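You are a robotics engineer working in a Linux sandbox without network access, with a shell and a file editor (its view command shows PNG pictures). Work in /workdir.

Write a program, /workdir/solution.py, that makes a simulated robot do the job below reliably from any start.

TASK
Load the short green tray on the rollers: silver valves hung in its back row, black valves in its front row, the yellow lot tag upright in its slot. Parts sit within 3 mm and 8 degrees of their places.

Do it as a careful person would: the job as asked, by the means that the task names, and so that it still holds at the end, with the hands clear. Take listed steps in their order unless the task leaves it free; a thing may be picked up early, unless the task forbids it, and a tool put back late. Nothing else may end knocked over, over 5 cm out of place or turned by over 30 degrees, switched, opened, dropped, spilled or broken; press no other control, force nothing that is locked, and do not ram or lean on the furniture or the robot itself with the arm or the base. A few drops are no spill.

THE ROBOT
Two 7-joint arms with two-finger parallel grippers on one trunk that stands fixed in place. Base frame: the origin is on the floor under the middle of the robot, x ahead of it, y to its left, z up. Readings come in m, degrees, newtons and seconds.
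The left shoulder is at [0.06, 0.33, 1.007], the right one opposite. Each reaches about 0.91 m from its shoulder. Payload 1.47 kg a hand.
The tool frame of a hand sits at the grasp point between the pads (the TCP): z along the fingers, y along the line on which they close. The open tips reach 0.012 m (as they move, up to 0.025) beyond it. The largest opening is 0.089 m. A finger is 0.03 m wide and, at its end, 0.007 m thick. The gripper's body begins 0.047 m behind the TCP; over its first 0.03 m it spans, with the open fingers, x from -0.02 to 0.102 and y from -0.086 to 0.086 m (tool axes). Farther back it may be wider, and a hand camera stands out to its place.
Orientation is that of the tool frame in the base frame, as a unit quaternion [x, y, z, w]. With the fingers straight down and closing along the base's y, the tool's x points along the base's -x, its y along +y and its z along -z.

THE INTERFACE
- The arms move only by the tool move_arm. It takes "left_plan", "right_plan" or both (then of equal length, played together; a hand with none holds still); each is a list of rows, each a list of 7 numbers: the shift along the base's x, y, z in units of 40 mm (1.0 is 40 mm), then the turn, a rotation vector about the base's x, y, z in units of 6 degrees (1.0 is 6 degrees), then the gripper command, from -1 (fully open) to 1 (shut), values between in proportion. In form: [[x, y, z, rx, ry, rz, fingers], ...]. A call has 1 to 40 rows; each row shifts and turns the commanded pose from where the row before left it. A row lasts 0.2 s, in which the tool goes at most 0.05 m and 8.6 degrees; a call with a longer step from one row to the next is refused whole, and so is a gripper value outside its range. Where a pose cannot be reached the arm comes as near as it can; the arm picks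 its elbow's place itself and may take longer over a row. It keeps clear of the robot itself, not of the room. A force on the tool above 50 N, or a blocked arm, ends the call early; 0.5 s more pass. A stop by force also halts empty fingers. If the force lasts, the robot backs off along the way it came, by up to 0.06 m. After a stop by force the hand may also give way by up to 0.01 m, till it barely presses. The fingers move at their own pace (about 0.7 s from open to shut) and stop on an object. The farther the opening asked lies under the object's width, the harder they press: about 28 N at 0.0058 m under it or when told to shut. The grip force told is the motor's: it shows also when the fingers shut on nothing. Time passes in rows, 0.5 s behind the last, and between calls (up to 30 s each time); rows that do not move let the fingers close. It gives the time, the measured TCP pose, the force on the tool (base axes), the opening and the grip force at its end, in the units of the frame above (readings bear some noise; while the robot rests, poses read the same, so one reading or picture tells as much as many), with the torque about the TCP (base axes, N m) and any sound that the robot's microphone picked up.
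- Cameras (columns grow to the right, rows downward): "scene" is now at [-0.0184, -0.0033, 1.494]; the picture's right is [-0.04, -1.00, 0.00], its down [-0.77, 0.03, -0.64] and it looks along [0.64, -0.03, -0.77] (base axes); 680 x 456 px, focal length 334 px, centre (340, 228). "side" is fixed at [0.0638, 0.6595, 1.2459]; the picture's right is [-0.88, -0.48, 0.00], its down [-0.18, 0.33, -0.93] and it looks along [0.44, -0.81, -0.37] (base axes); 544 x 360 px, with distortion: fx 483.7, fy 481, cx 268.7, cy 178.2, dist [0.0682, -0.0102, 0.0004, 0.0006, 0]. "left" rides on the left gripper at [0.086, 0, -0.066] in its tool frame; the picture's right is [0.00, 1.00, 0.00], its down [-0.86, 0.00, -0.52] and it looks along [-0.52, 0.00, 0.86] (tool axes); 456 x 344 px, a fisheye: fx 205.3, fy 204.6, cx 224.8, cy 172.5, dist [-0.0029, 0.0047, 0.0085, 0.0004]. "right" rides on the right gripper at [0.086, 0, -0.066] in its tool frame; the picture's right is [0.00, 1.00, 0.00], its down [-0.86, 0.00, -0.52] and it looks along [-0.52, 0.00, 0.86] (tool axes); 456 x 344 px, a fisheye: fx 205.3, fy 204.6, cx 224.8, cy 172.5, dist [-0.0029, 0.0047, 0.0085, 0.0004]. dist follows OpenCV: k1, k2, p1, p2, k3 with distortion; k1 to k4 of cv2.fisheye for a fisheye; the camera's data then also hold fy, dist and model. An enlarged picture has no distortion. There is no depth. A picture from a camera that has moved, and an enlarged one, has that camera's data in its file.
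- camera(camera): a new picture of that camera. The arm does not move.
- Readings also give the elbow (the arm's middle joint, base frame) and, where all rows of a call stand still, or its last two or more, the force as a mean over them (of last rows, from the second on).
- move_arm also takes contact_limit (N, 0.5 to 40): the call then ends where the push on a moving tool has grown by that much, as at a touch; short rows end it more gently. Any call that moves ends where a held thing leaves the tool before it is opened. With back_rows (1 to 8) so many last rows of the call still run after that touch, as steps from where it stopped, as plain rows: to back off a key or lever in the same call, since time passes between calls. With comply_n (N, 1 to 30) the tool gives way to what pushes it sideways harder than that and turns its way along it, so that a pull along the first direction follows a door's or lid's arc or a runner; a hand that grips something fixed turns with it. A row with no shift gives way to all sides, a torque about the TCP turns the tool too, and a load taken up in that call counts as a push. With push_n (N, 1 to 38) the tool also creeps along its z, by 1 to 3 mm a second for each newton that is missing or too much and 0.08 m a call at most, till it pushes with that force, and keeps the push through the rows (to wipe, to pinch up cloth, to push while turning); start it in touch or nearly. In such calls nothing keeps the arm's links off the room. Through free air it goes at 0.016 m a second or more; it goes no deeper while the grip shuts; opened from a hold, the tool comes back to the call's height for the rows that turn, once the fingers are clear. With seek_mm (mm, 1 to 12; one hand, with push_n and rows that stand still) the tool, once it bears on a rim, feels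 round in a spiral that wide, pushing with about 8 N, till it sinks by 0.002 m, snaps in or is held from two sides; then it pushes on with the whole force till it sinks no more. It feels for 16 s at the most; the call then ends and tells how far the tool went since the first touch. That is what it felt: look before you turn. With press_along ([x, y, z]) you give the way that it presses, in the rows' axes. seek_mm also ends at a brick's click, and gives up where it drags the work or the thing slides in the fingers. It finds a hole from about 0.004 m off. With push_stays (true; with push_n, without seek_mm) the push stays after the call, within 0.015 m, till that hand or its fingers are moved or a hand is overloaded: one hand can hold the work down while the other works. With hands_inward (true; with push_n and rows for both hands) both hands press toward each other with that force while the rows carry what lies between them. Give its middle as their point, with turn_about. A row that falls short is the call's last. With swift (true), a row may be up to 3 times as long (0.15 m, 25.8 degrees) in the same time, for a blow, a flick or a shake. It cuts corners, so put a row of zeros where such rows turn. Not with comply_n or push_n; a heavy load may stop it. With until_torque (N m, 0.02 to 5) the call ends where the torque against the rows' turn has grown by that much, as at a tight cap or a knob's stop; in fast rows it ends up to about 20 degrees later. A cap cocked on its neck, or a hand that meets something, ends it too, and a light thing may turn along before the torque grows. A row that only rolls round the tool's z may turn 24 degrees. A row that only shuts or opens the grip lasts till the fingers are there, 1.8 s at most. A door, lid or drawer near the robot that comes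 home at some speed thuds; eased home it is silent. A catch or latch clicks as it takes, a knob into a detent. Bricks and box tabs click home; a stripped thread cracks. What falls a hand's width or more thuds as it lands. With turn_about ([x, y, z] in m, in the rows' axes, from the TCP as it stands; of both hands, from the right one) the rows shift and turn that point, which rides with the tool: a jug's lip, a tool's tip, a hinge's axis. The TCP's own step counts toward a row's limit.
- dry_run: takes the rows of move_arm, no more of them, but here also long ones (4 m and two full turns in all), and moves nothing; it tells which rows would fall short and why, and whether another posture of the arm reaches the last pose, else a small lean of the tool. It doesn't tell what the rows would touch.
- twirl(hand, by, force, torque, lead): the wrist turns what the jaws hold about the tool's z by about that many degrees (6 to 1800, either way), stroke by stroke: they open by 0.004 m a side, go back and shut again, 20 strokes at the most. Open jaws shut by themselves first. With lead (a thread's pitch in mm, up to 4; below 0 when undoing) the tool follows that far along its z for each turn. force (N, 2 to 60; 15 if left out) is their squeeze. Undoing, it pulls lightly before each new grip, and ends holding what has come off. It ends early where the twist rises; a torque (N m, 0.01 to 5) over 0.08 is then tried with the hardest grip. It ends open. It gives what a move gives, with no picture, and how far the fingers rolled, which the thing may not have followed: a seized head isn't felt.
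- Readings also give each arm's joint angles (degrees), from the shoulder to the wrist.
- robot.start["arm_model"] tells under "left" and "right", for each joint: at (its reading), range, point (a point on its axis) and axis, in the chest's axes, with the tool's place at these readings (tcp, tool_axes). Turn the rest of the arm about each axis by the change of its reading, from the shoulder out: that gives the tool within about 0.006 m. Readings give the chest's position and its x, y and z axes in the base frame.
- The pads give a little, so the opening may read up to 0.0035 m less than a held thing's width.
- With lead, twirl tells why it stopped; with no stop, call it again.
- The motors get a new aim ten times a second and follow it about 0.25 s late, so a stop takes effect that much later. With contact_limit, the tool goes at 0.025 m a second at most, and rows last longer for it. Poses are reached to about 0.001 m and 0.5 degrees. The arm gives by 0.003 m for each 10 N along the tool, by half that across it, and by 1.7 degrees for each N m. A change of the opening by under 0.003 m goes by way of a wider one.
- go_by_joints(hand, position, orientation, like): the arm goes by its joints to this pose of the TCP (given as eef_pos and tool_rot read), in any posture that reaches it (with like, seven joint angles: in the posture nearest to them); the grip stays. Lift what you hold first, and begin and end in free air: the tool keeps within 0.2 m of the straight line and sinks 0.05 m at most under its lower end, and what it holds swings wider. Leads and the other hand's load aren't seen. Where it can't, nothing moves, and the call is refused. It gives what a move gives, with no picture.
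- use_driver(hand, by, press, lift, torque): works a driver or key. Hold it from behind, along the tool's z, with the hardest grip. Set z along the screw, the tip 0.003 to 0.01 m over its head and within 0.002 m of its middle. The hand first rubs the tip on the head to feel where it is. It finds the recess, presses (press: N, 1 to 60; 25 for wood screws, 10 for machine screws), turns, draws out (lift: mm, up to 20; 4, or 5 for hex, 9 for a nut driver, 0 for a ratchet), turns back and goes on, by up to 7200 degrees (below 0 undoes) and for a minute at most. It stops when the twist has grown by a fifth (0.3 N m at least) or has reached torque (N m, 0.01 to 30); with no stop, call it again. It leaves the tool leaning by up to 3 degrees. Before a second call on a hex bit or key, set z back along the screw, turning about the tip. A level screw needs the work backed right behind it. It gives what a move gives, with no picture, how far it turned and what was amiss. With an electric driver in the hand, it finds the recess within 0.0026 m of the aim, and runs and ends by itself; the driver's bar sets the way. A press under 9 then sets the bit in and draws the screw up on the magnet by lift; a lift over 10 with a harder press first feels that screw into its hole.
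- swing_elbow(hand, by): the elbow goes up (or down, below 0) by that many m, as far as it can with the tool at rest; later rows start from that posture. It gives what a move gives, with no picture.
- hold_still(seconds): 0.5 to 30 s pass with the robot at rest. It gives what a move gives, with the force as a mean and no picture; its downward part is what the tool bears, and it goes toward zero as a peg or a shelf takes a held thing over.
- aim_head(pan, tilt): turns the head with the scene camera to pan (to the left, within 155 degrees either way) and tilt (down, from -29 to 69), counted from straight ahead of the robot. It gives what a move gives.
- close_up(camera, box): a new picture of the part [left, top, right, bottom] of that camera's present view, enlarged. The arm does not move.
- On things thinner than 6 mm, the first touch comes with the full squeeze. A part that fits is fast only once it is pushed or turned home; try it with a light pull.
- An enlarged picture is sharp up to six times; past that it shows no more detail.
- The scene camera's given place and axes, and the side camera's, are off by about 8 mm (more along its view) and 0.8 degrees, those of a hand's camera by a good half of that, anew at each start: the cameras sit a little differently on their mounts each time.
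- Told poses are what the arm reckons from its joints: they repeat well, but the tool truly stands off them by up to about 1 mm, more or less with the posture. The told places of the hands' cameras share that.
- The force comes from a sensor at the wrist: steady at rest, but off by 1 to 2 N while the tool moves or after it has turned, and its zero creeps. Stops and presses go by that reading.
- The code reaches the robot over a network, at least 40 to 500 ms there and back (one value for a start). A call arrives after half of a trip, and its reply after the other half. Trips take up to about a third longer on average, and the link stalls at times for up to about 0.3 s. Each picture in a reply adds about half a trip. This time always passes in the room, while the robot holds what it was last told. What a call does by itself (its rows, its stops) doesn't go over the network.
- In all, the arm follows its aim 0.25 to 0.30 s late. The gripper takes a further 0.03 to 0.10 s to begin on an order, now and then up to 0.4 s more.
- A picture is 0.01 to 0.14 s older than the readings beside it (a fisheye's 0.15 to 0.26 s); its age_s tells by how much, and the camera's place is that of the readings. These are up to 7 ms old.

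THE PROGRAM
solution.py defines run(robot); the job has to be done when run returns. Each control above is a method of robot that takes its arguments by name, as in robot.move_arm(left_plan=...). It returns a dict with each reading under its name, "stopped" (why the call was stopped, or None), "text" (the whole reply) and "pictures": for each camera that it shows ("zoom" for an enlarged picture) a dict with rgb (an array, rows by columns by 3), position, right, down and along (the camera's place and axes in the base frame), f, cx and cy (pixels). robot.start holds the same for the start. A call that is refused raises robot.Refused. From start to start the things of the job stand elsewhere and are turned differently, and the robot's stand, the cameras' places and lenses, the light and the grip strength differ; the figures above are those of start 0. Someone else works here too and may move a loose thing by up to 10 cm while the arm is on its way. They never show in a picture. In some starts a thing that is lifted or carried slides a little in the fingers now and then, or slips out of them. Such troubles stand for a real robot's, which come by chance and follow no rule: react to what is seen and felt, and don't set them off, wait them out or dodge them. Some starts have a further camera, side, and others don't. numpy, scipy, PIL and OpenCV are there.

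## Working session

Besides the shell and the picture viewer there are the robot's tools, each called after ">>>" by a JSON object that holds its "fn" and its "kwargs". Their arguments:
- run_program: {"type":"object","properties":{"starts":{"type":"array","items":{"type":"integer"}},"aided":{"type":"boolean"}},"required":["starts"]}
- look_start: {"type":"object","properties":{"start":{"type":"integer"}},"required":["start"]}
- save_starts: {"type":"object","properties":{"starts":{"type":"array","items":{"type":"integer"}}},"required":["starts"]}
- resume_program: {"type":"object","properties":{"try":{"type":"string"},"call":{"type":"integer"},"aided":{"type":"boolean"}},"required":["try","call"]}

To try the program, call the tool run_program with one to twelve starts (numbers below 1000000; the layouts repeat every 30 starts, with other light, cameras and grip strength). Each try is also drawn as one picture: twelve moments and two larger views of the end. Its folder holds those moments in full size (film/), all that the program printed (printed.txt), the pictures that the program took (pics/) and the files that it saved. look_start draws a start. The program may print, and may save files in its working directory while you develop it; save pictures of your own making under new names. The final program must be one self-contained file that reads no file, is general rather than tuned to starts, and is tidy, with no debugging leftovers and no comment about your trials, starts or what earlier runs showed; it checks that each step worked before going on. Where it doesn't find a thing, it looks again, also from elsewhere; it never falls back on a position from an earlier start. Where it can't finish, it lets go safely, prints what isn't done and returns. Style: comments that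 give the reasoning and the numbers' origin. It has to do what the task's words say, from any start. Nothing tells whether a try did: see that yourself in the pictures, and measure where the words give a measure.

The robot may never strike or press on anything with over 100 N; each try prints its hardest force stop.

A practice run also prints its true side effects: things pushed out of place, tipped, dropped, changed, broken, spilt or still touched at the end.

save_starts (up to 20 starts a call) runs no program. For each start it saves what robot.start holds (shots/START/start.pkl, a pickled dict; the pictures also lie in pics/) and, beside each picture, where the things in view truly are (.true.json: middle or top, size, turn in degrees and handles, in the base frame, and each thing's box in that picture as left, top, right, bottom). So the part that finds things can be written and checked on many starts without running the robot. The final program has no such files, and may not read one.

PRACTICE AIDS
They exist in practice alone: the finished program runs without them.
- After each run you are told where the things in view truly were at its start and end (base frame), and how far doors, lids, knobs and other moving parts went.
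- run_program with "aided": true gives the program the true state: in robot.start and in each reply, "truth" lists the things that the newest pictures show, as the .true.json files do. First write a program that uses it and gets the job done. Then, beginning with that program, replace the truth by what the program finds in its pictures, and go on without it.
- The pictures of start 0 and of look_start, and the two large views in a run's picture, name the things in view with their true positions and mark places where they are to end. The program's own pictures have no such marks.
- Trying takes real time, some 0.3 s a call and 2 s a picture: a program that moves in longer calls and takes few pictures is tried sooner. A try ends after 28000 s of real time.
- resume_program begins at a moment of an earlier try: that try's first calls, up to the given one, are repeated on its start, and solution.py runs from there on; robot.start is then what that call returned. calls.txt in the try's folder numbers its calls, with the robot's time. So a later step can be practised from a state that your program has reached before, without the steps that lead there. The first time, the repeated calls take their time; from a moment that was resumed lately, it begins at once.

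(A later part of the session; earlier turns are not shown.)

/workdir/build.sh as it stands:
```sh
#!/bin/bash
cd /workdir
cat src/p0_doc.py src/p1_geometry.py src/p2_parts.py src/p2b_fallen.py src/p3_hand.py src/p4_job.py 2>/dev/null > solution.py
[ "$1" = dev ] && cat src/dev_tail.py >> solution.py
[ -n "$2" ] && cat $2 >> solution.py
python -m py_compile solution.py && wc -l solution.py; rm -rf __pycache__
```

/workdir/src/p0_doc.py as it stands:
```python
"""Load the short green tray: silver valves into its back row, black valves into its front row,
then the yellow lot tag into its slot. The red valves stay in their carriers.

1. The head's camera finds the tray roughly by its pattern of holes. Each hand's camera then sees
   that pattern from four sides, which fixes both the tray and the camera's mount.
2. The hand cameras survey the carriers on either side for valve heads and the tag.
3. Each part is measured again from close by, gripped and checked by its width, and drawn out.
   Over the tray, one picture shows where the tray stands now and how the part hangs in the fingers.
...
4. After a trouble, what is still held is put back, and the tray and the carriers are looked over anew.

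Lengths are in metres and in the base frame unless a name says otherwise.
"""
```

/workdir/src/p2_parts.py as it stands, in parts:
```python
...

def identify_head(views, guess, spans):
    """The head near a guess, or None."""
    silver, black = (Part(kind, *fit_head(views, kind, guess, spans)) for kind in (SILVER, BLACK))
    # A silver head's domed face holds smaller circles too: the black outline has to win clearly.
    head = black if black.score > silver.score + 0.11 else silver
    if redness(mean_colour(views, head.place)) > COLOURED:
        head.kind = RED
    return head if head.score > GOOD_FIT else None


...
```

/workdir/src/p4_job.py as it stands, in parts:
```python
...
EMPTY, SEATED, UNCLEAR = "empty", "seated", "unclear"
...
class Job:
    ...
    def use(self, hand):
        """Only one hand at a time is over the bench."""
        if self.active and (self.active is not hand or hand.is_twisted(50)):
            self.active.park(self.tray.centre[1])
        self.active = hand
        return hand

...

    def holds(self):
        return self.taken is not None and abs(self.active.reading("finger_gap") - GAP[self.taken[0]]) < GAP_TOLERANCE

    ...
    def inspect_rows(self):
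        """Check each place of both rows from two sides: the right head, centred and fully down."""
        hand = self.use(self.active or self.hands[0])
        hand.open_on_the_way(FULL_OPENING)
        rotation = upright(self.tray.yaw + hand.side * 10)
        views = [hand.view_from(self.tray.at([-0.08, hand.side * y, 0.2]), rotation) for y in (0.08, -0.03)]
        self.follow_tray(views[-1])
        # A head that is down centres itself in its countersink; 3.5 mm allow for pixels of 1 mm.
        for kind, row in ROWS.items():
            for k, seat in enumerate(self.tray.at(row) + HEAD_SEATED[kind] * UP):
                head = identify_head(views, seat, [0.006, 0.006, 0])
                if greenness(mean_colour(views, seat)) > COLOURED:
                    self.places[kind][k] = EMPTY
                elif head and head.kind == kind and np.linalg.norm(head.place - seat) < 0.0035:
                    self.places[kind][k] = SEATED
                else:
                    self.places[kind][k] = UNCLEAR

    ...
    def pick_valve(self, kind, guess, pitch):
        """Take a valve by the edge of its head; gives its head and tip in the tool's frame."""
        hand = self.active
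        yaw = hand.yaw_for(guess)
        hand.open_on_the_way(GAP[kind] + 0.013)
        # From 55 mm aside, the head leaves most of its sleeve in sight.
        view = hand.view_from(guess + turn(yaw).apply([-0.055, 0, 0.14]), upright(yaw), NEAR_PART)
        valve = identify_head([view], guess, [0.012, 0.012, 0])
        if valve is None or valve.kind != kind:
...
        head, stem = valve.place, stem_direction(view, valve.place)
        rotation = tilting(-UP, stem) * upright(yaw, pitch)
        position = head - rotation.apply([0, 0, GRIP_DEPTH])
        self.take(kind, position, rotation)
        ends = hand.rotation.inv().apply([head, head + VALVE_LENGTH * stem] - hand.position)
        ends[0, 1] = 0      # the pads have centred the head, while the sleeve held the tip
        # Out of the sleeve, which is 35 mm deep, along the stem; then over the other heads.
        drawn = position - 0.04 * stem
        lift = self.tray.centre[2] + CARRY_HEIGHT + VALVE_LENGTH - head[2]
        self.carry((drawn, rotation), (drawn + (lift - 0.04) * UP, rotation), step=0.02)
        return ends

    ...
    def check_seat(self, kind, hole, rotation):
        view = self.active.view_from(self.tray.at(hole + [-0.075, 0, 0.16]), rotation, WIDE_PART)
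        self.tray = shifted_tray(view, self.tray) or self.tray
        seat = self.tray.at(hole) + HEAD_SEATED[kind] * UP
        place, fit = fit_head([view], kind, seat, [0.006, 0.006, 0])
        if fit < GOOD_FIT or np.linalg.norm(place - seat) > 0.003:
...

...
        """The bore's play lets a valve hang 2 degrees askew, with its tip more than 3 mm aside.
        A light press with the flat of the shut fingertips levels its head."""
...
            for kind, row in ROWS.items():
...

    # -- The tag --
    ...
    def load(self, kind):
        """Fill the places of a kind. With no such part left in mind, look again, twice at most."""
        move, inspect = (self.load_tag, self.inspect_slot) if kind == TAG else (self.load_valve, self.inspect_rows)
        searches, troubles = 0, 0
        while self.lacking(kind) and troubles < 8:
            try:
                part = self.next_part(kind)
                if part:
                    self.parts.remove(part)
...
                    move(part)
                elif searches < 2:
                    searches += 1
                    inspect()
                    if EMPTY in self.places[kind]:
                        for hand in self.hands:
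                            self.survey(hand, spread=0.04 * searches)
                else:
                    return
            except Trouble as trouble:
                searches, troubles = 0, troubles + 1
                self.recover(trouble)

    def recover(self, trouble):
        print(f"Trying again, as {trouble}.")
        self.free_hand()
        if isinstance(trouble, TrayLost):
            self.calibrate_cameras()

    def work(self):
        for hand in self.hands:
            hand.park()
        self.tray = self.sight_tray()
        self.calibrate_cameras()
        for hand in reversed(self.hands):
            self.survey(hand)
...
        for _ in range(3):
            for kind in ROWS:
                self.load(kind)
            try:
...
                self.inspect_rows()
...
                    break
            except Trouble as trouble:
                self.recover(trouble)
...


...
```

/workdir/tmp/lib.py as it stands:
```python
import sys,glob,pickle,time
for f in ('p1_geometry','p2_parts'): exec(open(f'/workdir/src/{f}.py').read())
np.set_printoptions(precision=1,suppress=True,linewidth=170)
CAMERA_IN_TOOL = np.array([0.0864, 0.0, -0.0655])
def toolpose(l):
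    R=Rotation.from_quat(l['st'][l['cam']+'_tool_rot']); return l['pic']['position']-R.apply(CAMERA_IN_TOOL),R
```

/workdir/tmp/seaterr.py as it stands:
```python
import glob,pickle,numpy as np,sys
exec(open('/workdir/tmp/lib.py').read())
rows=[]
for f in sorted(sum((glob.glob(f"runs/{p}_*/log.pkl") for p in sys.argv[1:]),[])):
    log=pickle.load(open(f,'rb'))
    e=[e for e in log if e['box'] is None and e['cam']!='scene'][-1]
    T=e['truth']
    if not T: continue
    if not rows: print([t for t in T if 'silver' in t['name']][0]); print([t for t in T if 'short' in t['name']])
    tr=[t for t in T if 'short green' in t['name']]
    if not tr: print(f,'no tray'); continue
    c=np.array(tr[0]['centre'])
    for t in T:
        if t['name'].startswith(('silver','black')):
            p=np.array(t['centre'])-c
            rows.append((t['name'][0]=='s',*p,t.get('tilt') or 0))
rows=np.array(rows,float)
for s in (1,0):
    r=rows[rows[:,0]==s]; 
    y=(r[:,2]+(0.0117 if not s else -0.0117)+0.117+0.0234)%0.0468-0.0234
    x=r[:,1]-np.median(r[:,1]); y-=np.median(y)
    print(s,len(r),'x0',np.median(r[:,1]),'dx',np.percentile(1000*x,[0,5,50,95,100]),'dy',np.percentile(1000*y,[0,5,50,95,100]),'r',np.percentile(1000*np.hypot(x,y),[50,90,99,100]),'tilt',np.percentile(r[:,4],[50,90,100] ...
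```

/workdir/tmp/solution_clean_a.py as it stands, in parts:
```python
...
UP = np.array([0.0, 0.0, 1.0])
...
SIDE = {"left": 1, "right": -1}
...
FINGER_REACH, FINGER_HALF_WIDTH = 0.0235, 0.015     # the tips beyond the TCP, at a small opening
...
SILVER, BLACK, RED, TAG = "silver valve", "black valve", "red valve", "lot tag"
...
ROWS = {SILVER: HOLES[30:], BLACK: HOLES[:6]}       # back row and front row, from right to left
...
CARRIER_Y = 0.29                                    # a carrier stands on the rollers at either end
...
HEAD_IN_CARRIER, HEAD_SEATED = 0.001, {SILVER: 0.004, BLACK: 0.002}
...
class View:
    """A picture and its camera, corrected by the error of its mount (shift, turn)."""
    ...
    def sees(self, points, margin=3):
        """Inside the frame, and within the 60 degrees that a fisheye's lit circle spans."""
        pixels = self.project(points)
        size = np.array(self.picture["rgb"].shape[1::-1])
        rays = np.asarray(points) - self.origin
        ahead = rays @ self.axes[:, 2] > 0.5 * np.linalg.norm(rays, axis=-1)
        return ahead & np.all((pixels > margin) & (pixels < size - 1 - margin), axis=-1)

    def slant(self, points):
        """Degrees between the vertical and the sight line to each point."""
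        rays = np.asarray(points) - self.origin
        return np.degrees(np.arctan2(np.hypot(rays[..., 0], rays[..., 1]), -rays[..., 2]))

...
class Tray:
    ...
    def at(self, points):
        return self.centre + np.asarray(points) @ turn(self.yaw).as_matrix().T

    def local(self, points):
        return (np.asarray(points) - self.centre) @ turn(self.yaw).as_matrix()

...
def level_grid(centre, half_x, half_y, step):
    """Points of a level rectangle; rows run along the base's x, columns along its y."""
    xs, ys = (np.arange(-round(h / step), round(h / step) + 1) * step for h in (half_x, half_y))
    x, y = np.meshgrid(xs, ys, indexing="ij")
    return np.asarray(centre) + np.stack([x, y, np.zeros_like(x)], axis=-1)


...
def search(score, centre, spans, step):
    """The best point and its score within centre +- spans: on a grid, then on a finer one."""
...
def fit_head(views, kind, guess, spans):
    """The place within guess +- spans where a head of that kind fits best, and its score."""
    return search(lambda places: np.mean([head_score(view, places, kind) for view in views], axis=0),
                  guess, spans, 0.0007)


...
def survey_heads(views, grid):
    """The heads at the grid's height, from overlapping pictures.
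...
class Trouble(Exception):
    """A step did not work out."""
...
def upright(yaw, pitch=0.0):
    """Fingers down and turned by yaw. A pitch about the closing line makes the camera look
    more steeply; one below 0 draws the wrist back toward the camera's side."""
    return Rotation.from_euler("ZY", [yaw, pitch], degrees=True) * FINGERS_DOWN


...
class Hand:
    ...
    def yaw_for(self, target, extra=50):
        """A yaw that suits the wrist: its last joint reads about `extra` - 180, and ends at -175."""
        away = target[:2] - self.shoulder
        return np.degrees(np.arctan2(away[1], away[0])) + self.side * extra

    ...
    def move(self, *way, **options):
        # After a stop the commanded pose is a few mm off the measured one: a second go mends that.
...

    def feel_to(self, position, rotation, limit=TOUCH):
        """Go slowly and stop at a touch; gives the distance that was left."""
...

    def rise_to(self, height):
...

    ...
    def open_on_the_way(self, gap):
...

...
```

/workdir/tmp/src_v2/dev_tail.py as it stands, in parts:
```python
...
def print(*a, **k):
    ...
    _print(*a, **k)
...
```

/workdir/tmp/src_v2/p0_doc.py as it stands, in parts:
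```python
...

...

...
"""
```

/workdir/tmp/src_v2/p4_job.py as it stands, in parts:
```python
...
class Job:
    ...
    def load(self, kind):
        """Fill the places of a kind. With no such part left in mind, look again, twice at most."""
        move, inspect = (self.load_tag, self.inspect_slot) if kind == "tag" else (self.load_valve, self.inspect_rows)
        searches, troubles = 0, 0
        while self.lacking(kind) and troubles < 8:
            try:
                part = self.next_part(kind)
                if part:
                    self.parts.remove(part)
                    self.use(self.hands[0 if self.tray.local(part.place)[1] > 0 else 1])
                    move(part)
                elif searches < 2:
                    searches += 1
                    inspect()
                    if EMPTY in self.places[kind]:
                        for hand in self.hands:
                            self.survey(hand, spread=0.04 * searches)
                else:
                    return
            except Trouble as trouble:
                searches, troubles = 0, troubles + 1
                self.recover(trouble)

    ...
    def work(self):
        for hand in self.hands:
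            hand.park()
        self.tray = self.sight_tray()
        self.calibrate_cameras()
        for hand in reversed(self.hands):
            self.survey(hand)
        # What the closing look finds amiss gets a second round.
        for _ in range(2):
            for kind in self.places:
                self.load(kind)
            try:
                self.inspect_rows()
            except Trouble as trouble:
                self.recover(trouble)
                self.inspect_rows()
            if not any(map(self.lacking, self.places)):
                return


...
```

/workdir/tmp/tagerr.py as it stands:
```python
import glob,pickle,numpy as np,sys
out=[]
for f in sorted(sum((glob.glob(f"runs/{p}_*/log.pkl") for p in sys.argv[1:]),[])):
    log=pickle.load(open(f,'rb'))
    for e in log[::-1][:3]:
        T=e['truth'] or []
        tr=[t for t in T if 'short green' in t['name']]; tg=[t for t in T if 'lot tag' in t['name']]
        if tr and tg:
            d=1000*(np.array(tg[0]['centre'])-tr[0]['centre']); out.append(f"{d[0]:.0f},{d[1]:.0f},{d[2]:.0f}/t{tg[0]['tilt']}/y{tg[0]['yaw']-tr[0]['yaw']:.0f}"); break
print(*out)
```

```bash
cd /workdir && python - <<'E'
def edit(path, pairs):
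    s = open(path).read()
    for a, b in pairs:
        assert s.count(a) == 1, (path, a, s.count(a))
        s = s.replace(a, b)
    open(path, "w").write(s)

edit("src/p4_job.py", [
("""            raise Trouble(f"a {kind} is not seen hanging in its hole")
""", """            raise Trouble(f"a {kind} is not seen hanging in its hole")

    def press_home(self):
        \"\"\"The bore's play lets a valve hang 2 degrees askew, with its tip more than 3 mm aside.
        A light press with the flat of the shut fingertips levels its head.\"\"\"
        # The nearer hand reaches each hole with plumb fingers.
        for hand in sorted(self.hands, key=lambda hand: hand is not self.active):
            self.use(hand).open_on_the_way(0)
            for kind, row in ROWS.items():
                for k, touch in enumerate(self.tray.at(row) + (HEAD_SEATED[kind] + FINGER_REACH) * UP):
                    if self.places[kind][k] != EMPTY and self.hand_over(touch[1]) is hand:
                        rotation = upright(hand.yaw_for(touch, 30))
                        hand.move((touch + 0.02 * UP, rotation))
                        hand.feel_to(touch - 0.004 * UP, rotation, limit=5)
                        hand.rise_to(touch[2] + 0.02)
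"""),
("""    def holds(self):""", """    def hand_over(self, y):
        return self.hands[0 if y > 0 else 1]

    def holds(self):"""),
("self.use(self.hands[0 if self.tray.local(part.place)[1] > 0 else 1])", "self.use(self.hand_over(self.tray.local(part.place)[1]))"),
("""        # What the closing look finds amiss gets a second round.
        for _ in range(2):
            for kind in self.places:
                self.load(kind)
            try:
                self.inspect_rows()
            except Trouble as trouble:
                self.recover(trouble)
                self.inspect_rows()
            if not any(map(self.lacking, self.places)):
                return
""", """        # What the look at both rows finds amiss gets another round.
        for _ in range(3):
            for kind in ROWS:
                self.load(kind)
            try:
                self.press_home()
                self.inspect_rows()
                if not any(map(self.lacking, ROWS)):
                    break
            except Trouble as trouble:
                self.recover(trouble)
        self.load(TAG)
"""),
])
edit("src/p0_doc.py", [
("""   The part is let down by feel, released, and looked at in its place.
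""", """   The part is let down by feel, released, and looked at in its place. Before the tag goes in,
   the valves are pressed home and both rows are checked.
"""),
])
E
./build.sh dev
```

```text
1141 solution.py
```

>>> {"fn": "run_program", "kwargs": {"starts": [19,21,14,62,10,0], "aided": true}}

```text
start 19: the program ran to its end; ended at 429 s after 294 calls; force stops 0; side effects: none; picture: runs/017_start19/film.png
truly, at the start (base frame, m): silver inlet valve middle [0.432, 0.427, 0.834], turned -180.0 degrees; black exhaust valve middle [0.432, 0.375, 0.834], turned -180.0 degrees; black exhaust valve middle [0.432, 0.323, 0.834], turned -180.0 degrees; silver inlet valve middle [0.432, 0.271, 0.834], turned -180.0 degrees; silver inlet valve middle [0.497, 0.349, 0.834], turned -180.0 degrees; black exhaust valve middle [0.497, 0.297, 0.834], turned -180.0 degrees; black exhaust valve middle [0.432, -0.149, 0.834], turned -180.0 degrees; silver inlet valve middle [0.432, -0.201, 0.834], turned -180.0 degrees; silver inlet valve middle [0.432, -0.253, 0.834], turned -180.0 degrees; black exhaust valve middle [0.497, -0.175, 0.834], turned -180.0 degrees; black exhaust valve middle [0.497, -0.227, 0.834], turned -180.0 degrees; silver inlet valve middle [0.497, -0.279, 0.834], turned -180.0 degrees; yellow lot tag middle [0.55, -0.225, 0.822], turned -90.0 degrees; short green tray middle [0.488, 0.063, 0.835], turned -90.0 degrees; red reject valve middle [0.497, 0.401, 0.834], turned -180.0 degrees; valve carrier middle [0.48, 0.351, 0.798], turned -90.0 degrees
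truly, at the end (base frame, m): silver inlet valve middle [0.538, 0.099, 0.837], turned 121.0 degrees; black exhaust valve middle [0.422, 0.076, 0.835], turned 124.0 degrees; black exhaust valve middle [0.422, 0.122, 0.835], turned 126.0 degrees; silver inlet valve middle [0.539, 0.193, 0.837], turned 147.0 degrees; silver inlet valve middle [0.538, 0.146, 0.837], turned 120.0 degrees; black exhaust valve middle [0.422, 0.17, 0.835], turned 133.0 degrees; black exhaust valve middle [0.422, -0.065, 0.835], turned -152.0 degrees; silver inlet valve middle [0.538, -0.042, 0.837], turned -143.0 degrees; silver inlet valve middle [0.539, 0.005, 0.837], turned -149.0 degrees; black exhaust valve middle [0.422, -0.018, 0.835], turned -141.0 degrees; black exhaust valve middle [0.422, 0.028, 0.835], turned -151.0 degrees; silver inlet valve middle [0.538, 0.052, 0.837], turned -138.0 degrees; yellow lot tag middle [0.577, 0.064, 0.902], turned -90.0 degrees; red reject valve middle [0.432, -0.308, 0.834], turned -180.0 degrees; red reject valve middle [0.497, 0.4, 0.834], turned -180.0 degrees; valve carrier middle [0.48, -0.228, 0.798], turned -90.0 degrees
truly, parts that move: eighth track roller turns from 0 (shut) to 360 (open) degrees: -0 at the start, -3.6 to 10.7 on the way, 3 at the end; ninth track roller turns from 0 (shut) to 360 (open) degrees: -0 at the start, -3.6 to 7.1 on the way, -3.6 at the end; seventh track roller turns from 0 (shut) to 360 (open) degrees: -0 at the start, -3.6 to 10.7 on the way, 3 at the end; sixth track roller turns from 0 (shut) to 360 (open) degrees: -0 at the start, -0 to 10.7 on the way, 10.5 at the end; fifth track roller turns from 0 (shut) to 360 (open) degrees: -0 at the start, -10.6 to -0 on the way, -10.6 at the end; fourth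 track roller turns from 0 (shut) to 360 (open) degrees: -0 at the start, -10.7 to -0 on the way, -10.7 at the end; third track roller turns from 0 (shut) to 360 (open) degrees: -0 at the start, -10.6 to -0 on the way, -10.6 at the end; eleventh track roller turns from 0 (shut) to 360 (open) degrees: -0 at the start, -3.5 to -0 on the way, -3.5 at the end
The tray is loaded.

start 21: the program ran to its end; ended at 389 s after 264 calls; force stops 0; side effects: none; picture: runs/017_start21/film.png
truly, at the start (base frame, m): silver inlet valve middle [0.482, 0.327, 0.834], turned -180.0 degrees; black exhaust valve middle [0.482, 0.275, 0.834], turned -180.0 degrees; black exhaust valve middle [0.482, 0.223, 0.834], turned -180.0 degrees; silver inlet valve middle [0.482, 0.171, 0.834], turned -180.0 degrees; silver inlet valve middle [0.547, 0.249, 0.834], turned -180.0 degrees; black exhaust valve middle [0.547, 0.197, 0.834], turned -180.0 degrees; black exhaust valve middle [0.482, -0.249, 0.834], turned -180.0 degrees; silver inlet valve middle [0.482, -0.301, 0.834], turned -180.0 degrees; silver inlet valve middle [0.482, -0.353, 0.834], turned -180.0 degrees; black exhaust valve middle [0.547, -0.275, 0.834], turned -180.0 degrees; black exhaust valve middle [0.547, -0.327, 0.834], turned -180.0 degrees; silver inlet valve middle [0.547, -0.379, 0.834], turned -180.0 degrees; yellow lot tag middle [0.6, -0.325, 0.822], turned -90.0 degrees; short green tray middle [0.538, -0.037, 0.835], turned -90.0 degrees; red reject valve middle [0.482, -0.405, 0.834], turned -180.0 degrees; red reject valve middle [0.547, 0.301, 0.834], turned -180.0 degrees
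truly, at the end (base frame, m): silver inlet valve middle [0.588, 0.0, 0.837], turned 126.0 degrees; black exhaust valve middle [0.472, -0.024, 0.835], turned 143.0 degrees; black exhaust valve middle [0.472, 0.023, 0.835], turned 149.0 degrees; silver inlet valve middle [0.588, 0.093, 0.837], turned 143.0 degrees; silver inlet valve middle [0.588, 0.047, 0.837], turned 144.0 degrees; black exhaust valve middle [0.472, 0.07, 0.835], turned 146.0 degrees; black exhaust valve middle [0.472, -0.165, 0.835], turned -150.0 degrees; silver inlet valve middle [0.588, -0.141, 0.837], turned -134.0 degrees; silver inlet valve middle [0.588, -0.095, 0.837], turned -121.0 degrees; black exhaust valve middle [0.472, -0.118, 0.835], turned -138.0 degrees; black exhaust valve middle [0.472, -0.071, 0.835], turned -125.0 degrees; silver inlet valve middle [0.588, -0.047, 0.837], turned -123.0 degrees; yellow lot tag middle [0.627, -0.035, 0.902], turned -90.0 degrees; red reject valve middle [0.482, -0.406, 0.834], turned -180.0 degrees; red reject valve middle [0.547, 0.299, 0.834], turned -180.0 degrees; valve carrier middle [0.53, 0.249, 0.798], turned -90.0 degrees
truly, parts that move: eighth track roller turns from 0 (shut) to 360 (open) degrees: -0 at the start, -10.7 to 5.5 on the way, 4.6 at the end; ninth track roller turns from 0 (shut) to 360 (open) degrees: -0 at the start, -10.7 to -0 on the way, -10.5 at the end; seventh track roller turns from 0 (shut) to 360 (open) degrees: -0 at the start, -10.6 to 4.6 on the way, 4.6 at the end; sixth track roller turns from 0 (shut) to 360 (open) degrees: -0 at the start, -10.6 to 2.3 on the way, 2.3 at the end; fourth track roller turns from 0 (shut) to 360 (open) degrees: -0 at the start, -5.4 to -0 on the way, -5.4 at the end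; third track roller turns from 0 (shut) to 360 (open) degrees: -0 at the start, -5.3 to -0 on the way, -5.3 at the end; eleventh track roller turns from 0 (shut) to 360 (open) degrees: -0 at the start, -8 to 0.2 on the way, -8 at the end; twelfth track roller turns from 0 (shut) to 360 (open) degrees: -0 at the start, -7.9 to -0 on the way, -7.9 at the end
The tray is loaded.

start 14: the program ran to its end; ended at 400 s after 265 calls; force stops 0; side effects: none; picture: runs/017_start14/film.png
truly, at the start (base frame, m): silver inlet valve middle [0.382, 0.327, 0.834], turned -180.0 degrees; black exhaust valve middle [0.382, 0.275, 0.834], turned -180.0 degrees; black exhaust valve middle [0.382, 0.223, 0.834], turned -180.0 degrees; silver inlet valve middle [0.382, 0.171, 0.834], turned -180.0 degrees; silver inlet valve middle [0.447, 0.249, 0.834], turned -180.0 degrees; black exhaust valve middle [0.447, 0.197, 0.834], turned -180.0 degrees; black exhaust valve middle [0.382, -0.249, 0.834], turned -180.0 degrees; silver inlet valve middle [0.382, -0.301, 0.834], turned -180.0 degrees; silver inlet valve middle [0.382, -0.353, 0.834], turned -180.0 degrees; black exhaust valve middle [0.447, -0.275, 0.834], turned -180.0 degrees; black exhaust valve middle [0.447, -0.327, 0.834], turned -180.0 degrees; silver inlet valve middle [0.447, -0.379, 0.834], turned -180.0 degrees; yellow lot tag middle [0.5, -0.325, 0.822], turned -90.0 degrees; short green tray middle [0.437, -0.037, 0.835], turned -90.0 degrees; red reject valve middle [0.447, 0.301, 0.834], turned -180.0 degrees; red reject valve middle [0.382, -0.405, 0.834], turned -180.0 degrees
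truly, at the end (base frame, m): silver inlet valve middle [0.489, 0.001, 0.837], turned 126.0 degrees; black exhaust valve middle [0.372, -0.022, 0.835], turned 145.0 degrees; black exhaust valve middle [0.372, 0.024, 0.835], turned 144.0 degrees; silver inlet valve middle [0.488, 0.095, 0.837], turned 152.0 degrees; silver inlet valve middle [0.488, 0.048, 0.837], turned 149.0 degrees; black exhaust valve middle [0.372, 0.071, 0.835], turned 143.0 degrees; black exhaust valve middle [0.372, -0.163, 0.835], turned -150.0 degrees; silver inlet valve middle [0.488, -0.14, 0.837], turned -122.0 degrees; silver inlet valve middle [0.489, -0.094, 0.837], turned -121.0 degrees; black exhaust valve middle [0.372, -0.116, 0.835], turned -143.0 degrees; black exhaust valve middle [0.372, -0.07, 0.835], turned -125.0 degrees; silver inlet valve middle [0.488, -0.046, 0.837], turned -124.0 degrees; yellow lot tag middle [0.527, -0.033, 0.902], turned -90.0 degrees; red reject valve middle [0.381, -0.408, 0.834], turned -180.0 degrees; red reject valve middle [0.447, 0.3, 0.834], turned -180.0 degrees; valve carrier middle [0.429, -0.328, 0.798], turned -90.0 degrees
truly, parts that move: eighth track roller turns from 0 (shut) to 360 (open) degrees: -0 at the start, -7.5 to 10.7 on the way, 10.7 at the end; ninth track roller turns from 0 (shut) to 360 (open) degrees: -0 at the start, -7.5 to 6.2 on the way, -7.5 at the end; seventh track roller turns from 0 (shut) to 360 (open) degrees: -0 at the start, -7.5 to 10.7 on the way, 10.7 at the end; sixth track roller turns from 0 (shut) to 360 (open) degrees: -0 at the start, -7.5 to 9.4 on the way, 9.4 at the end; fifth track roller turns from 0 (shut) to 360 (open) degrees: -0 at the start, -5.8 to -0 on the way, -5.8 at the end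; fourth track roller turns from 0 (shut) to 360 (open) degrees: -0 at the start, -9.9 to -0 on the way, -9.9 at the end; third track roller turns from 0 (shut) to 360 (open) degrees: -0 at the start, -9 to -0 on the way, -9 at the end; eleventh track roller turns from 0 (shut) to 360 (open) degrees: -0 at the start, -2.1 to 0.1 on the way, -2.1 at the end
The tray is loaded.

start 62: the program ran to its end; ended at 475 s after 267 calls; force stops 0; side effects: none; picture: runs/017_start62/film.png
truly, at the start (base frame, m): silver inlet valve middle [0.282, 0.427, 0.834], turned -180.0 degrees; black exhaust valve middle [0.282, 0.375, 0.834], turned -180.0 degrees; black exhaust valve middle [0.282, 0.323, 0.834], turned -180.0 degrees; silver inlet valve middle [0.282, 0.271, 0.834], turned -180.0 degrees; silver inlet valve middle [0.347, 0.349, 0.834], turned -180.0 degrees; black exhaust valve middle [0.347, 0.297, 0.834], turned -180.0 degrees; black exhaust valve middle [0.282, -0.149, 0.834], turned -180.0 degrees; silver inlet valve middle [0.282, -0.201, 0.834], turned -180.0 degrees; silver inlet valve middle [0.282, -0.253, 0.834], turned -180.0 degrees; black exhaust valve middle [0.347, -0.175, 0.834], turned -180.0 degrees; black exhaust valve middle [0.347, -0.227, 0.834], turned -180.0 degrees; silver inlet valve middle [0.347, -0.279, 0.834], turned -180.0 degrees; yellow lot tag middle [0.4, -0.225, 0.822], turned -90.0 degrees; red reject valve middle [0.347, 0.401, 0.834], turned -180.0 degrees; red reject valve middle [0.282, -0.305, 0.834], turned -180.0 degrees; short green tray middle [0.338, 0.063, 0.835], turned -90.0 degrees
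truly, at the end (base frame, m): silver inlet valve middle [0.389, 0.098, 0.837], turned 96.0 degrees; black exhaust valve middle [0.271, 0.074, 0.835], turned 130.0 degrees; black exhaust valve middle [0.272, 0.121, 0.835], turned 128.0 degrees; silver inlet valve middle [0.389, 0.192, 0.837], turned 146.0 degrees; silver inlet valve middle [0.389, 0.145, 0.837], turned 120.0 degrees; black exhaust valve middle [0.272, 0.168, 0.835], turned 142.0 degrees; black exhaust valve middle [0.272, -0.066, 0.835], turned -169.0 degrees; silver inlet valve middle [0.388, -0.043, 0.837], turned -165.0 degrees; silver inlet valve middle [0.388, 0.004, 0.837], turned -142.0 degrees; black exhaust valve middle [0.272, -0.019, 0.835], turned -160.0 degrees; black exhaust valve middle [0.272, 0.027, 0.835], turned -140.0 degrees; silver inlet valve middle [0.388, 0.051, 0.837], turned -146.0 degrees; yellow lot tag middle [0.427, 0.063, 0.902], turned -90.0 degrees; red reject valve middle [0.347, 0.398, 0.834], turned -180.0 degrees; red reject valve middle [0.282, -0.308, 0.834], turned -180.0 degrees; valve carrier middle [0.33, -0.228, 0.798], turned -90.0 degrees
truly, parts that move: eighth track roller turns from 0 (shut) to 360 (open) degrees: -0 at the start, -10.7 to 1.8 on the way, 0.2 at the end; ninth track roller turns from 0 (shut) to 360 (open) degrees: -0 at the start, -10.7 to 2.5 on the way, -10.7 at the end; seventh track roller turns from 0 (shut) to 360 (open) degrees: -0 at the start, -10.7 to 1.8 on the way, 0.2 at the end; sixth track roller turns from 0 (shut) to 360 (open) degrees: -0 at the start, -10.6 to 1.8 on the way, -4.1 at the end; fifth track roller turns from 0 (shut) to 360 (open) degrees: -0 at the start, -10.6 to -0 on the way, -10.6 at the end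; fourth track roller turns from 0 (shut) to 360 (open) degrees: -0 at the start, -10.7 to 0.1 on the way, -10.7 at the end; third track roller turns from 0 (shut) to 360 (open) degrees: -0 at the start, -10.7 to -0 on the way, -10.6 at the end; eleventh track roller turns from 0 (shut) to 360 (open) degrees: -0 at the start, -10.2 to -0 on the way, -10.2 at the end
The tray is loaded.

start 10: the program ran to its end; ended at 429 s after 264 calls; force stops 0; side effects: none; picture: runs/017_start10/film.png
truly, at the start (base frame, m): silver inlet valve middle [0.332, 0.227, 0.834], turned -180.0 degrees; black exhaust valve middle [0.332, 0.175, 0.834], turned -180.0 degrees; black exhaust valve middle [0.332, 0.123, 0.834], turned -180.0 degrees; silver inlet valve middle [0.332, 0.071, 0.834], turned -180.0 degrees; silver inlet valve middle [0.397, 0.149, 0.834], turned -180.0 degrees; black exhaust valve middle [0.397, 0.097, 0.834], turned -180.0 degrees; black exhaust valve middle [0.332, -0.349, 0.834], turned -180.0 degrees; silver inlet valve middle [0.332, -0.401, 0.834], turned -180.0 degrees; silver inlet valve middle [0.332, -0.453, 0.834], turned -180.0 degrees; black exhaust valve middle [0.397, -0.375, 0.834], turned -180.0 degrees; black exhaust valve middle [0.397, -0.427, 0.834], turned -180.0 degrees; silver inlet valve middle [0.397, -0.479, 0.834], turned -180.0 degrees; yellow lot tag middle [0.45, -0.425, 0.822], turned -90.0 degrees; red reject valve middle [0.332, -0.505, 0.834], turned -180.0 degrees; short green tray middle [0.387, -0.137, 0.835], turned -90.0 degrees; leaflet middle [0.652, -0.137, 0.989], turned -90.0 degrees
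truly, at the end (base frame, m): silver inlet valve middle [0.439, -0.099, 0.837], turned 144.0 degrees; black exhaust valve middle [0.322, -0.122, 0.835], turned 166.0 degrees; black exhaust valve middle [0.322, -0.076, 0.835], turned 170.0 degrees; silver inlet valve middle [0.438, -0.005, 0.837], turned 169.0 degrees; silver inlet valve middle [0.439, -0.052, 0.837], turned 159.0 degrees; black exhaust valve middle [0.322, -0.028, 0.835], turned 176.0 degrees; black exhaust valve middle [0.323, -0.263, 0.835], turned -125.0 degrees; silver inlet valve middle [0.439, -0.24, 0.837], turned -125.0 degrees; silver inlet valve middle [0.439, -0.193, 0.837], turned -97.0 degrees; black exhaust valve middle [0.322, -0.216, 0.835], turned -127.0 degrees; black exhaust valve middle [0.322, -0.169, 0.835], turned -119.0 degrees; silver inlet valve middle [0.439, -0.146, 0.837], turned -95.0 degrees; yellow lot tag middle [0.478, -0.135, 0.902], turned -90.0 degrees; red reject valve middle [0.332, -0.505, 0.834], turned -180.0 degrees; red reject valve middle [0.397, 0.199, 0.834], turned -180.0 degrees; valve carrier middle [0.38, -0.425, 0.798], turned -90.0 degrees
truly, parts that move: eighth track roller turns from 0 (shut) to 360 (open) degrees: -0 at the start, -4.8 to 10.6 on the way, 10.6 at the end; seventh track roller turns from 0 (shut) to 360 (open) degrees: -0 at the start, -5 to 10.4 on the way, 10.4 at the end; ninth track roller turns from 0 (shut) to 360 (open) degrees: -0 at the start, -3.3 to 10.8 on the way, 10.3 at the end; sixth track roller turns from 0 (shut) to 360 (open) degrees: -0 at the start, -5 to 9.8 on the way, 9.8 at the end; fourth track roller turns from 0 (shut) to 360 (open) degrees: -0 at the start, -1.2 to -0 on the way, -1.2 at the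 end; third track roller turns from 0 (shut) to 360 (open) degrees: -0 at the start, -1.2 to -0 on the way, -1.2 at the end; eleventh track roller turns from 0 (shut) to 360 (open) degrees: -0 at the start, -6.2 to -0 on the way, -6.2 at the end; twelfth track roller turns from 0 (shut) to 360 (open) degrees: -0 at the start, -4.7 to -0 on the way, -4.7 at the end
The tray is loaded.

start 0: the program ran to its end; ended at 473 s after 267 calls; force stops 0; side effects: none; picture: runs/017_start0/film.png
truly, at the start (base frame, m): silver inlet valve middle [0.482, 0.277, 0.834], turned -180.0 degrees; black exhaust valve middle [0.482, 0.225, 0.834], turned -180.0 degrees; black exhaust valve middle [0.482, 0.173, 0.834], turned -180.0 degrees; silver inlet valve middle [0.482, 0.121, 0.834], turned -180.0 degrees; silver inlet valve middle [0.547, 0.199, 0.834], turned -180.0 degrees; black exhaust valve middle [0.547, 0.147, 0.834], turned -180.0 degrees; black exhaust valve middle [0.482, -0.299, 0.834], turned -180.0 degrees; silver inlet valve middle [0.482, -0.351, 0.834], turned -180.0 degrees; silver inlet valve middle [0.482, -0.403, 0.834], turned -180.0 degrees; black exhaust valve middle [0.547, -0.325, 0.834], turned -180.0 degrees; black exhaust valve middle [0.547, -0.377, 0.834], turned -180.0 degrees; silver inlet valve middle [0.547, -0.429, 0.834], turned -180.0 degrees; yellow lot tag middle [0.6, -0.375, 0.822], turned -90.0 degrees; short green tray middle [0.537, -0.087, 0.835], turned -90.0 degrees; red reject valve middle [0.547, 0.251, 0.834], turned -180.0 degrees; valve carrier middle [0.53, 0.201, 0.798], turned -90.0 degrees
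truly, at the end (base frame, m): silver inlet valve middle [0.588, -0.052, 0.837], turned 141.0 degrees; black exhaust valve middle [0.472, -0.075, 0.835], turned 148.0 degrees; black exhaust valve middle [0.472, -0.028, 0.835], turned 142.0 degrees; silver inlet valve middle [0.588, 0.042, 0.837], turned 157.0 degrees; silver inlet valve middle [0.589, -0.005, 0.837], turned 146.0 degrees; black exhaust valve middle [0.472, 0.019, 0.835], turned 142.0 degrees; black exhaust valve middle [0.472, -0.216, 0.835], turned -135.0 degrees; silver inlet valve middle [0.588, -0.193, 0.837], turned -123.0 degrees; silver inlet valve middle [0.588, -0.146, 0.837], turned -128.0 degrees; black exhaust valve middle [0.472, -0.169, 0.835], turned -124.0 degrees; black exhaust valve middle [0.472, -0.122, 0.835], turned -124.0 degrees; silver inlet valve middle [0.588, -0.099, 0.837], turned -126.0 degrees; yellow lot tag middle [0.627, -0.086, 0.902], turned -90.0 degrees; red reject valve middle [0.482, -0.456, 0.834], turned -180.0 degrees; red reject valve middle [0.547, 0.249, 0.834], turned -180.0 degrees; valve carrier middle [0.53, -0.376, 0.798], turned -90.0 degrees
truly, parts that move: eighth track roller turns from 0 (shut) to 360 (open) degrees: -0 at the start, -10.6 to -0 on the way, -4 at the end; ninth track roller turns from 0 (shut) to 360 (open) degrees: -0 at the start, -10.6 to -0 on the way, -4 at the end; seventh track roller turns from 0 (shut) to 360 (open) degrees: -0 at the start, -10.6 to 0.8 on the way, 0.4 at the end; sixth track roller turns from 0 (shut) to 360 (open) degrees: -0 at the start, -10.6 to -0 on the way, -3.9 at the end; fifth track roller turns from 0 (shut) to 360 (open) degrees: -0 at the start, -2.8 to -0 on the way, -2.8 at the end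; fourth track roller turns from 0 (shut) to 360 (open) degrees: -0 at the start, -3.1 to -0 on the way, -3.1 at the end; third track roller turns from 0 (shut) to 360 (open) degrees: -0 at the start, -3.1 to -0 on the way, -3.1 at the end; eleventh track roller turns from 0 (shut) to 360 (open) degrees: -0 at the start, -7.5 to -0 on the way, -7.5 at the end
The tray is loaded.
```

```bash
cd /workdir && python tmp/seaterr.py 017 | tail -2 | cut -c1-200; python tmp/tagerr.py 017; grep -h "> survey_heads" runs/017_start19/dev.txt | cut -c1-420; grep -h "press_home" runs/017_*/dev.txt | grep feel_to | awk '{print $7,$8,$9}' | tr -d '[]' | awk '{print $3}' | sort | uniq -c | tr '\n' ';'; grep -h "survey.*log" runs/017_start19/dev.txt | head -6
```

```text
1 36 x0 0.04999999999999999 dx [-0. -0.  0.  1.  1.] dy [-1.4 -0.6  0.   0.5  1.4] r [0.6 1.1 1.6 1.7] tilt [0. 0. 1.]
0 36 x0 -0.066 dx [-1. -0.  0.  0.  1.] dy [-1.4 -1.2  0.   0.8  0.8] r [0.4 1.1 1.3 1.4] tilt [0. 1. 1.]
89,1,67/t0/y0 90,-1,67/t0/y0 89,1,67/t0/y0 89,0,67/t0/y0 89,1,67/t0/y0 89,0,67/t0/y0
   > survey_heads [('s', [433.7, -201.8], 0.83), ('r', [434.4, -307.0], 0.78), ('b', [433.7, -150.3], 0.79), ('s', [434.1, -254.4], 0.85), ('s', [499.7, -280.5], 0.82), ('b', [499.1, -228.8], 0.7), ('b', [499.1, -175.9], 0.73)]
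   > survey_heads [('b', [432.4, 373.0], 0.7), ('s', [432.7, 268.2], 0.85), ('b', [432.3, 320.7], 0.7), ('b', [431.9, 422.6], 0.89), ('b', [498.3, 294.6], 0.74), ('s', [498.5, 347.6], 0.9), ('r', [498.3, 399.0], 0.71)]
   > survey_heads [('b', [432.6, 320.9], 0.71), ('b', [432.5, 373.0], 0.69), ('s', [432.9, 425.5], 0.79), ('r', [498.6, 399.1], 0.69), ('b', [498.1, 294.6], 0.69)]
   > survey_heads [('r', [434.1, -307.4], 0.74), ('b', [433.4, -150.7], 0.79), ('b', [499.5, -229.4], 0.66), ('b', [498.8, -176.5], 0.73)]
      7 ;      2 -10;      2 -14;      1 -20;      1 -25;      1 -3;      2 -4;      1 -5;      3 -7;      1 0.9064;      1 0.9065;      2 0.9066;      2 0.9067;      1 0.9069;      2 0.907;      6 0.9071;      2 0.9072;      1 0.9075;      3 0.9076;      2 0.9077;      3 0.9081;      2 0.9082;      1 0.9084;      3 0.9087;      2 0.9088;      4 0.9089;      3 0.9092;      2 0.9094;      1 0.9095;      3 1;      1 14;      1 4;      1 5;      1 7;      1 9;26 survey close_up right log 12
28 survey close_up right log 13
30 survey close_up right log 14
33 survey close_up left log 15
35 survey close_up left log 16
37 survey close_up left log 17
```

```bash
cd /workdir && cat > tmp/survey_dbg.py <<'E'
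import sys
exec(open('/workdir/tmp/lib.py').read())
for f in sorted(sum((glob.glob(f"runs/{p}*/log.pkl") for p in sys.argv[1:]),[])):
    log=pickle.load(open(f,'rb'))
    S=[e for e in log if e['tag']=='survey'][:6]
    for grp in (S[:3],S[3:]):
        cam=grp[0]['cam']; side=SIDE[cam]; t=Tray(*grp[0]['tray'])
        views=[View(e['pic'],e['mounts'][cam]) for e in grp]
        found=survey_heads(views,level_grid(t.at([0,side*(CARRIER_Y+0.05),0])+HEAD_IN_CARRIER*UP,0.2,0.2,0.0008))
        T={tuple(q['centre']):q for e in grp for q in e['truth'] or [] if 'valve' in q['name'] and 'carrier' not in q['name'] and side*(q['centre'][1]-t.centre[1])>0}
        for q in T.values():
            c=np.array([*q['centre'][:2],t.centre[2]+0.001])
            near=[h for h in found if np.linalg.norm(h.place-c)<0.01]
            if not near or not near[0].kind.startswith(q['name'][:3]):
                sc=[[round(float(fit_head([v],k,c,[0.006,0.006,0])[1]),2) if v.sees(c,15) else None for v in views] for k in (SILVER,BLACK)]
                print(f,cam,q['name'],q['centre'],'->',[(h.kind,round(float(h.score),2)) for h in near],sc,[round(float(v.slant(c))) for v in views])
E
python tmp/survey_dbg.py 017 013 2>&1 | cut -c1-260
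```

```text
runs/017_start19/log.pkl left silver inlet valve [0.432, 0.427, 0.834] -> [('black valve', 0.89)] [[0.56, 0.77, 0.97], [0.86, 0.9, 0.93]] [30, 25, 9]
```

```bash
cd /workdir && cat > tmp/kind_dbg.py <<'E'
import sys
from multiprocessing import Pool
exec(open('/workdir/tmp/lib.py').read())
def one(f):
    global identify_head
    log=pickle.load(open(f,'rb')); rows=[]
    S=[e for e in log if e['tag']=='survey'][:6]
    if len(S)<6: return rows
    for grp in (S[:3],S[3:]):
        cam=grp[0]['cam']; side=SIDE[cam]; t=Tray(*grp[0]['tray'])
        views=[View(e['pic'],e['mounts'][cam]) for e in grp]
        T=list({tuple(q['centre']):q for e in grp for q in e['truth'] or [] if q['name'].startswith(('silver','black'))}.values())
        if not T: continue
        def identify_head(vs,guess,spans):
            q=min(T,key=lambda q:np.linalg.norm(np.array(q['centre'][:2])-guess[:2]))
            if np.linalg.norm(np.array(q['centre'][:2])-guess[:2])>0.012: return
            r=[q['name'][0]=='s',len(vs)]
            for sp in (0.003,0.005):
                for k in (SILVER,BLACK): r.append(fit_head(vs,k,guess,[sp,sp,0])[1])
            # each view fitted on its own
            for k in (SILVER,BLACK): r.append(np.mean([fit_head([v],k,guess,[0.005,0.005,0])[1] for v in vs]))
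            rows.append(r)
        survey_heads(views,level_grid(t.at([0,side*(CARRIER_Y+0.05),0])+HEAD_IN_CARRIER*UP,0.2,0.2,0.0008))
    return rows
fs=sorted(sum((glob.glob(f"runs/{p}*/log.pkl") for p in sys.argv[1:]),[]))
with Pool(6) as p: R=np.array(sum(p.map(one,fs),[]),float)
np.save('tmp/kinds.npy',R); np.set_printoptions(precision=2)
P=[0,1,5,50,95,99,100]
for s in (1,0):
    r=R[R[:,0]==s]; print('silver' if s else 'black',len(r))
    for n,i in (('3mm',2),('5mm',4),('each',6)):
        print('  ',n,'S',np.percentile(r[:,i],P),'B',np.percentile(r[:,i+1],P),'S-B',np.percentile(r[:,i]-r[:,i+1],P))
E
nproc; python tmp/kind_dbg.py 008 010 013 017
```

```text
2
silver 216
   3mm S [0.72 0.74 0.79 0.85 0.92 0.95 0.96] B [0.47 0.56 0.62 0.84 0.89 0.9  0.9 ] S-B [-0.12 -0.1  -0.07  0.04  0.21  0.26  0.3 ]
   5mm S [0.72 0.74 0.79 0.85 0.92 0.95 0.96] B [0.47 0.56 0.62 0.84 0.89 0.9  0.9 ] S-B [-0.12 -0.1  -0.07  0.04  0.21  0.26  0.3 ]
   each S [0.74 0.76 0.81 0.87 0.94 0.96 0.97] B [0.51 0.58 0.66 0.86 0.9  0.91 0.91] S-B [-0.13 -0.07 -0.05  0.03  0.2   0.25  0.26]
black 216
   3mm S [0.23 0.23 0.25 0.32 0.37 0.39 0.42] B [0.65 0.66 0.68 0.73 0.79 0.8  0.82] S-B [-0.53 -0.51 -0.49 -0.41 -0.34 -0.33 -0.3 ]
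   5mm S [0.26 0.28 0.29 0.33 0.37 0.4  0.46] B [0.65 0.66 0.68 0.73 0.79 0.8  0.82] S-B [-0.5  -0.48 -0.46 -0.4  -0.33 -0.32 -0.26]
   each S [0.35 0.35 0.37 0.47 0.51 0.51 0.55] B [0.69 0.7  0.71 0.77 0.81 0.83 0.86] S-B [-0.44 -0.41 -0.38 -0.3  -0.24 -0.22 -0.21]
```

```bash
cd /workdir && cat > tmp/kind_dbg2.py <<'E'
import glob,re,numpy as np,sys
np.set_printoptions(precision=2,suppress=True)
D={}
for f in sorted(sum((glob.glob(f"runs/{p}*/dev.txt") for p in sys.argv[1:]),[])):
    ctx=None; sc=[]; blocks=[]
    for l in open(f):
        m=re.match(r"\d+ (\S+) (close_up|camera)",l)
        if m: ctx=m.group(1).split('/')[-1]; sc=[]; blocks.append([ctx,sc,None])
        m=re.match(r"\s+> fit_head (silver|black).*\] ([\d.]+)",l)
        if m: sc.append(float(m.group(2)))
        m=re.search(r"take/grip .* gap ([\d.]+)",l)
        if m and blocks: blocks[-1][2]=float(m.group(1))
    for ctx,sc,gap in blocks:
        if ctx=='pick_valve' and len(sc)==2 and gap: D.setdefault(('pick','silver' if gap>0.027 else 'black'),[]).append(sc)
    last=[b for b in blocks if b[0]=='inspect_rows' and len(b[1])==24]
    if last:
        a=np.reshape(last[-1][1],(12,2)); D.setdefault(('insp','silver'),[]).extend(a[:6]); D.setdefault(('insp','black'),[]).extend(a[6:])
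P=[0,1,5,50,95,99,100]
for k,v in D.items():
    v=np.array(v); print(k,len(v),'S',np.percentile(v[:,0],P),'B',np.percentile(v[:,1],P),'S-B',np.percentile(v[:,0]-v[:,1],P))
E
python tmp/kind_dbg2.py 013 017
```

```text
('pick', 'silver') 96 S [0.66 0.66 0.71 0.87 0.97 0.97 0.97] B [0.43 0.45 0.46 0.57 0.7  0.73 0.73] S-B [0.14 0.14 0.18 0.29 0.4  0.44 0.47]
('pick', 'black') 96 S [0.25 0.25 0.27 0.34 0.43 0.45 0.46] B [0.68 0.73 0.75 0.83 0.93 0.95 0.95] S-B [-0.62 -0.61 -0.6  -0.48 -0.38 -0.34 -0.34]
('insp', 'silver') 96 S [0.91 0.91 0.92 0.95 0.97 0.97 0.98] B [0.74 0.76 0.79 0.85 0.92 0.93 0.93] S-B [0.03 0.04 0.04 0.1  0.15 0.17 0.18]
('insp', 'black') 96 S [0.43 0.45 0.49 0.59 0.71 0.73 0.77] B [0.85 0.85 0.87 0.92 0.94 0.95 0.95] S-B [-0.45 -0.44 -0.43 -0.33 -0.2  -0.19 -0.14]
```

```bash
cd /workdir && python - <<'E'
def edit(path, pairs):
    s = open(path).read()
    for a, b in pairs:
        assert s.count(a) == 1, (path, a, s.count(a))
        s = s.replace(a, b)
    open(path, "w").write(s)
edit("src/p2_parts.py", [
('''def identify_head(views, guess, spans):
    """The head near a guess, or None."""
''', '''def identify_head(views, guess, spans, share=0.72):
    """The head near a guess, or None.

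    A silver head's domed face holds smaller circles too, so its outline need only fit a `share`
    as well as a black one's: it fits at least 0.85 as well on silver, at most 0.6 on black."""
'''),
('''    # A silver head's domed face holds smaller circles too: the black outline has to win clearly.
    head = black if black.score > silver.score + 0.11 else silver
''', '''    head = silver if silver.score > share * black.score else black
'''),
])
edit("src/p4_job.py", [
('''                head = identify_head(views, seat, [0.006, 0.006, 0])
''', '''                # Round a black head, the countersink's brim looks much like a silver one's outline.
                head = identify_head(views, seat, [0.006, 0.006, 0], share=0.94)
'''),
('''        if valve is None or valve.kind != kind:
            raise Trouble(f"a {kind} is no longer where it was")
''', '''        if valve is None:
            raise Trouble(f"a {kind} is no longer where it was")
        if valve.kind != kind:
            self.parts.append(valve)
            raise Trouble(f"a {valve.kind} stands where a {kind} was expected")
'''),
])
E
python - <<'E'
import numpy as np
R=np.load('/workdir/tmp/kinds.npy')
for s in (1,0):
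    r=R[R[:,0]==s]; print(s,np.round(np.percentile(r[:,2]/r[:,3],[0,1,50,99,100]),2))
E
sed -i "s/'S-B',np.percentile(v\[:,0\]-v\[:,1\],P)/'S\/B',np.percentile(v[:,0]\/v[:,1],P)/" tmp/kind_dbg2.py && python tmp/kind_dbg2.py 013 017 | sed 's/ S \[.*S\/B/ /'; python tmp/survey_dbg.py 017 013 010 | cut -c1-200; ./build.sh; awk 'length>120{print FILENAME": "FNR": "length}' solution.py; sed -n '/^def run/,$p' solution.py
```

```text
1 [0.86 0.89 1.04 1.47 1.56]
0 [0.31 0.32 0.44 0.53 0.58]
('pick', 'silver') 96  [1.19 1.22 1.29 1.51 1.82 1.96 1.96]
('pick', 'black') 96  [0.3  0.3  0.33 0.42 0.53 0.56 0.57]
('insp', 'silver') 96  [1.03 1.04 1.04 1.12 1.19 1.22 1.24]
('insp', 'black') 96  [0.49 0.51 0.53 0.64 0.78 0.8  0.85]
runs/013_start0/log.pkl right red reject valve [0.482, -0.455, 0.834] -> [] [[0.42, 0.72, 0.77], [0.8, 0.77, 0.75]] [31, 26, 10]
runs/017_start14/log.pkl right red reject valve [0.382, -0.405, 0.834] -> [] [[0.31, 0.75, 0.75], [0.65, 0.73, 0.72]] [30, 27, 10]
1052 solution.py
def run(robot):
    job = Job(robot)
    for step in (job.work, job.free_hand, lambda: job.use(None)):
        try:
            step()
        except (Trouble, robot.Refused) as trouble:
            print(f"Giving up, as {trouble}.")
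    missing = [f"{job.lacking(kind)} x {kind}" for kind in job.places if job.lacking(kind)]
    print(f"Not in place: {', '.join(missing)}." if missing else "The tray is loaded.")
```

```bash
cd /workdir && md5sum solution.py && cp solution.py tmp/solution_clean_b.py && grep -c "truth\|pickle\|open(" solution.py
```

```text
273db8f011f5e81d6e51db5bab5f72cf  solution.py
0
```

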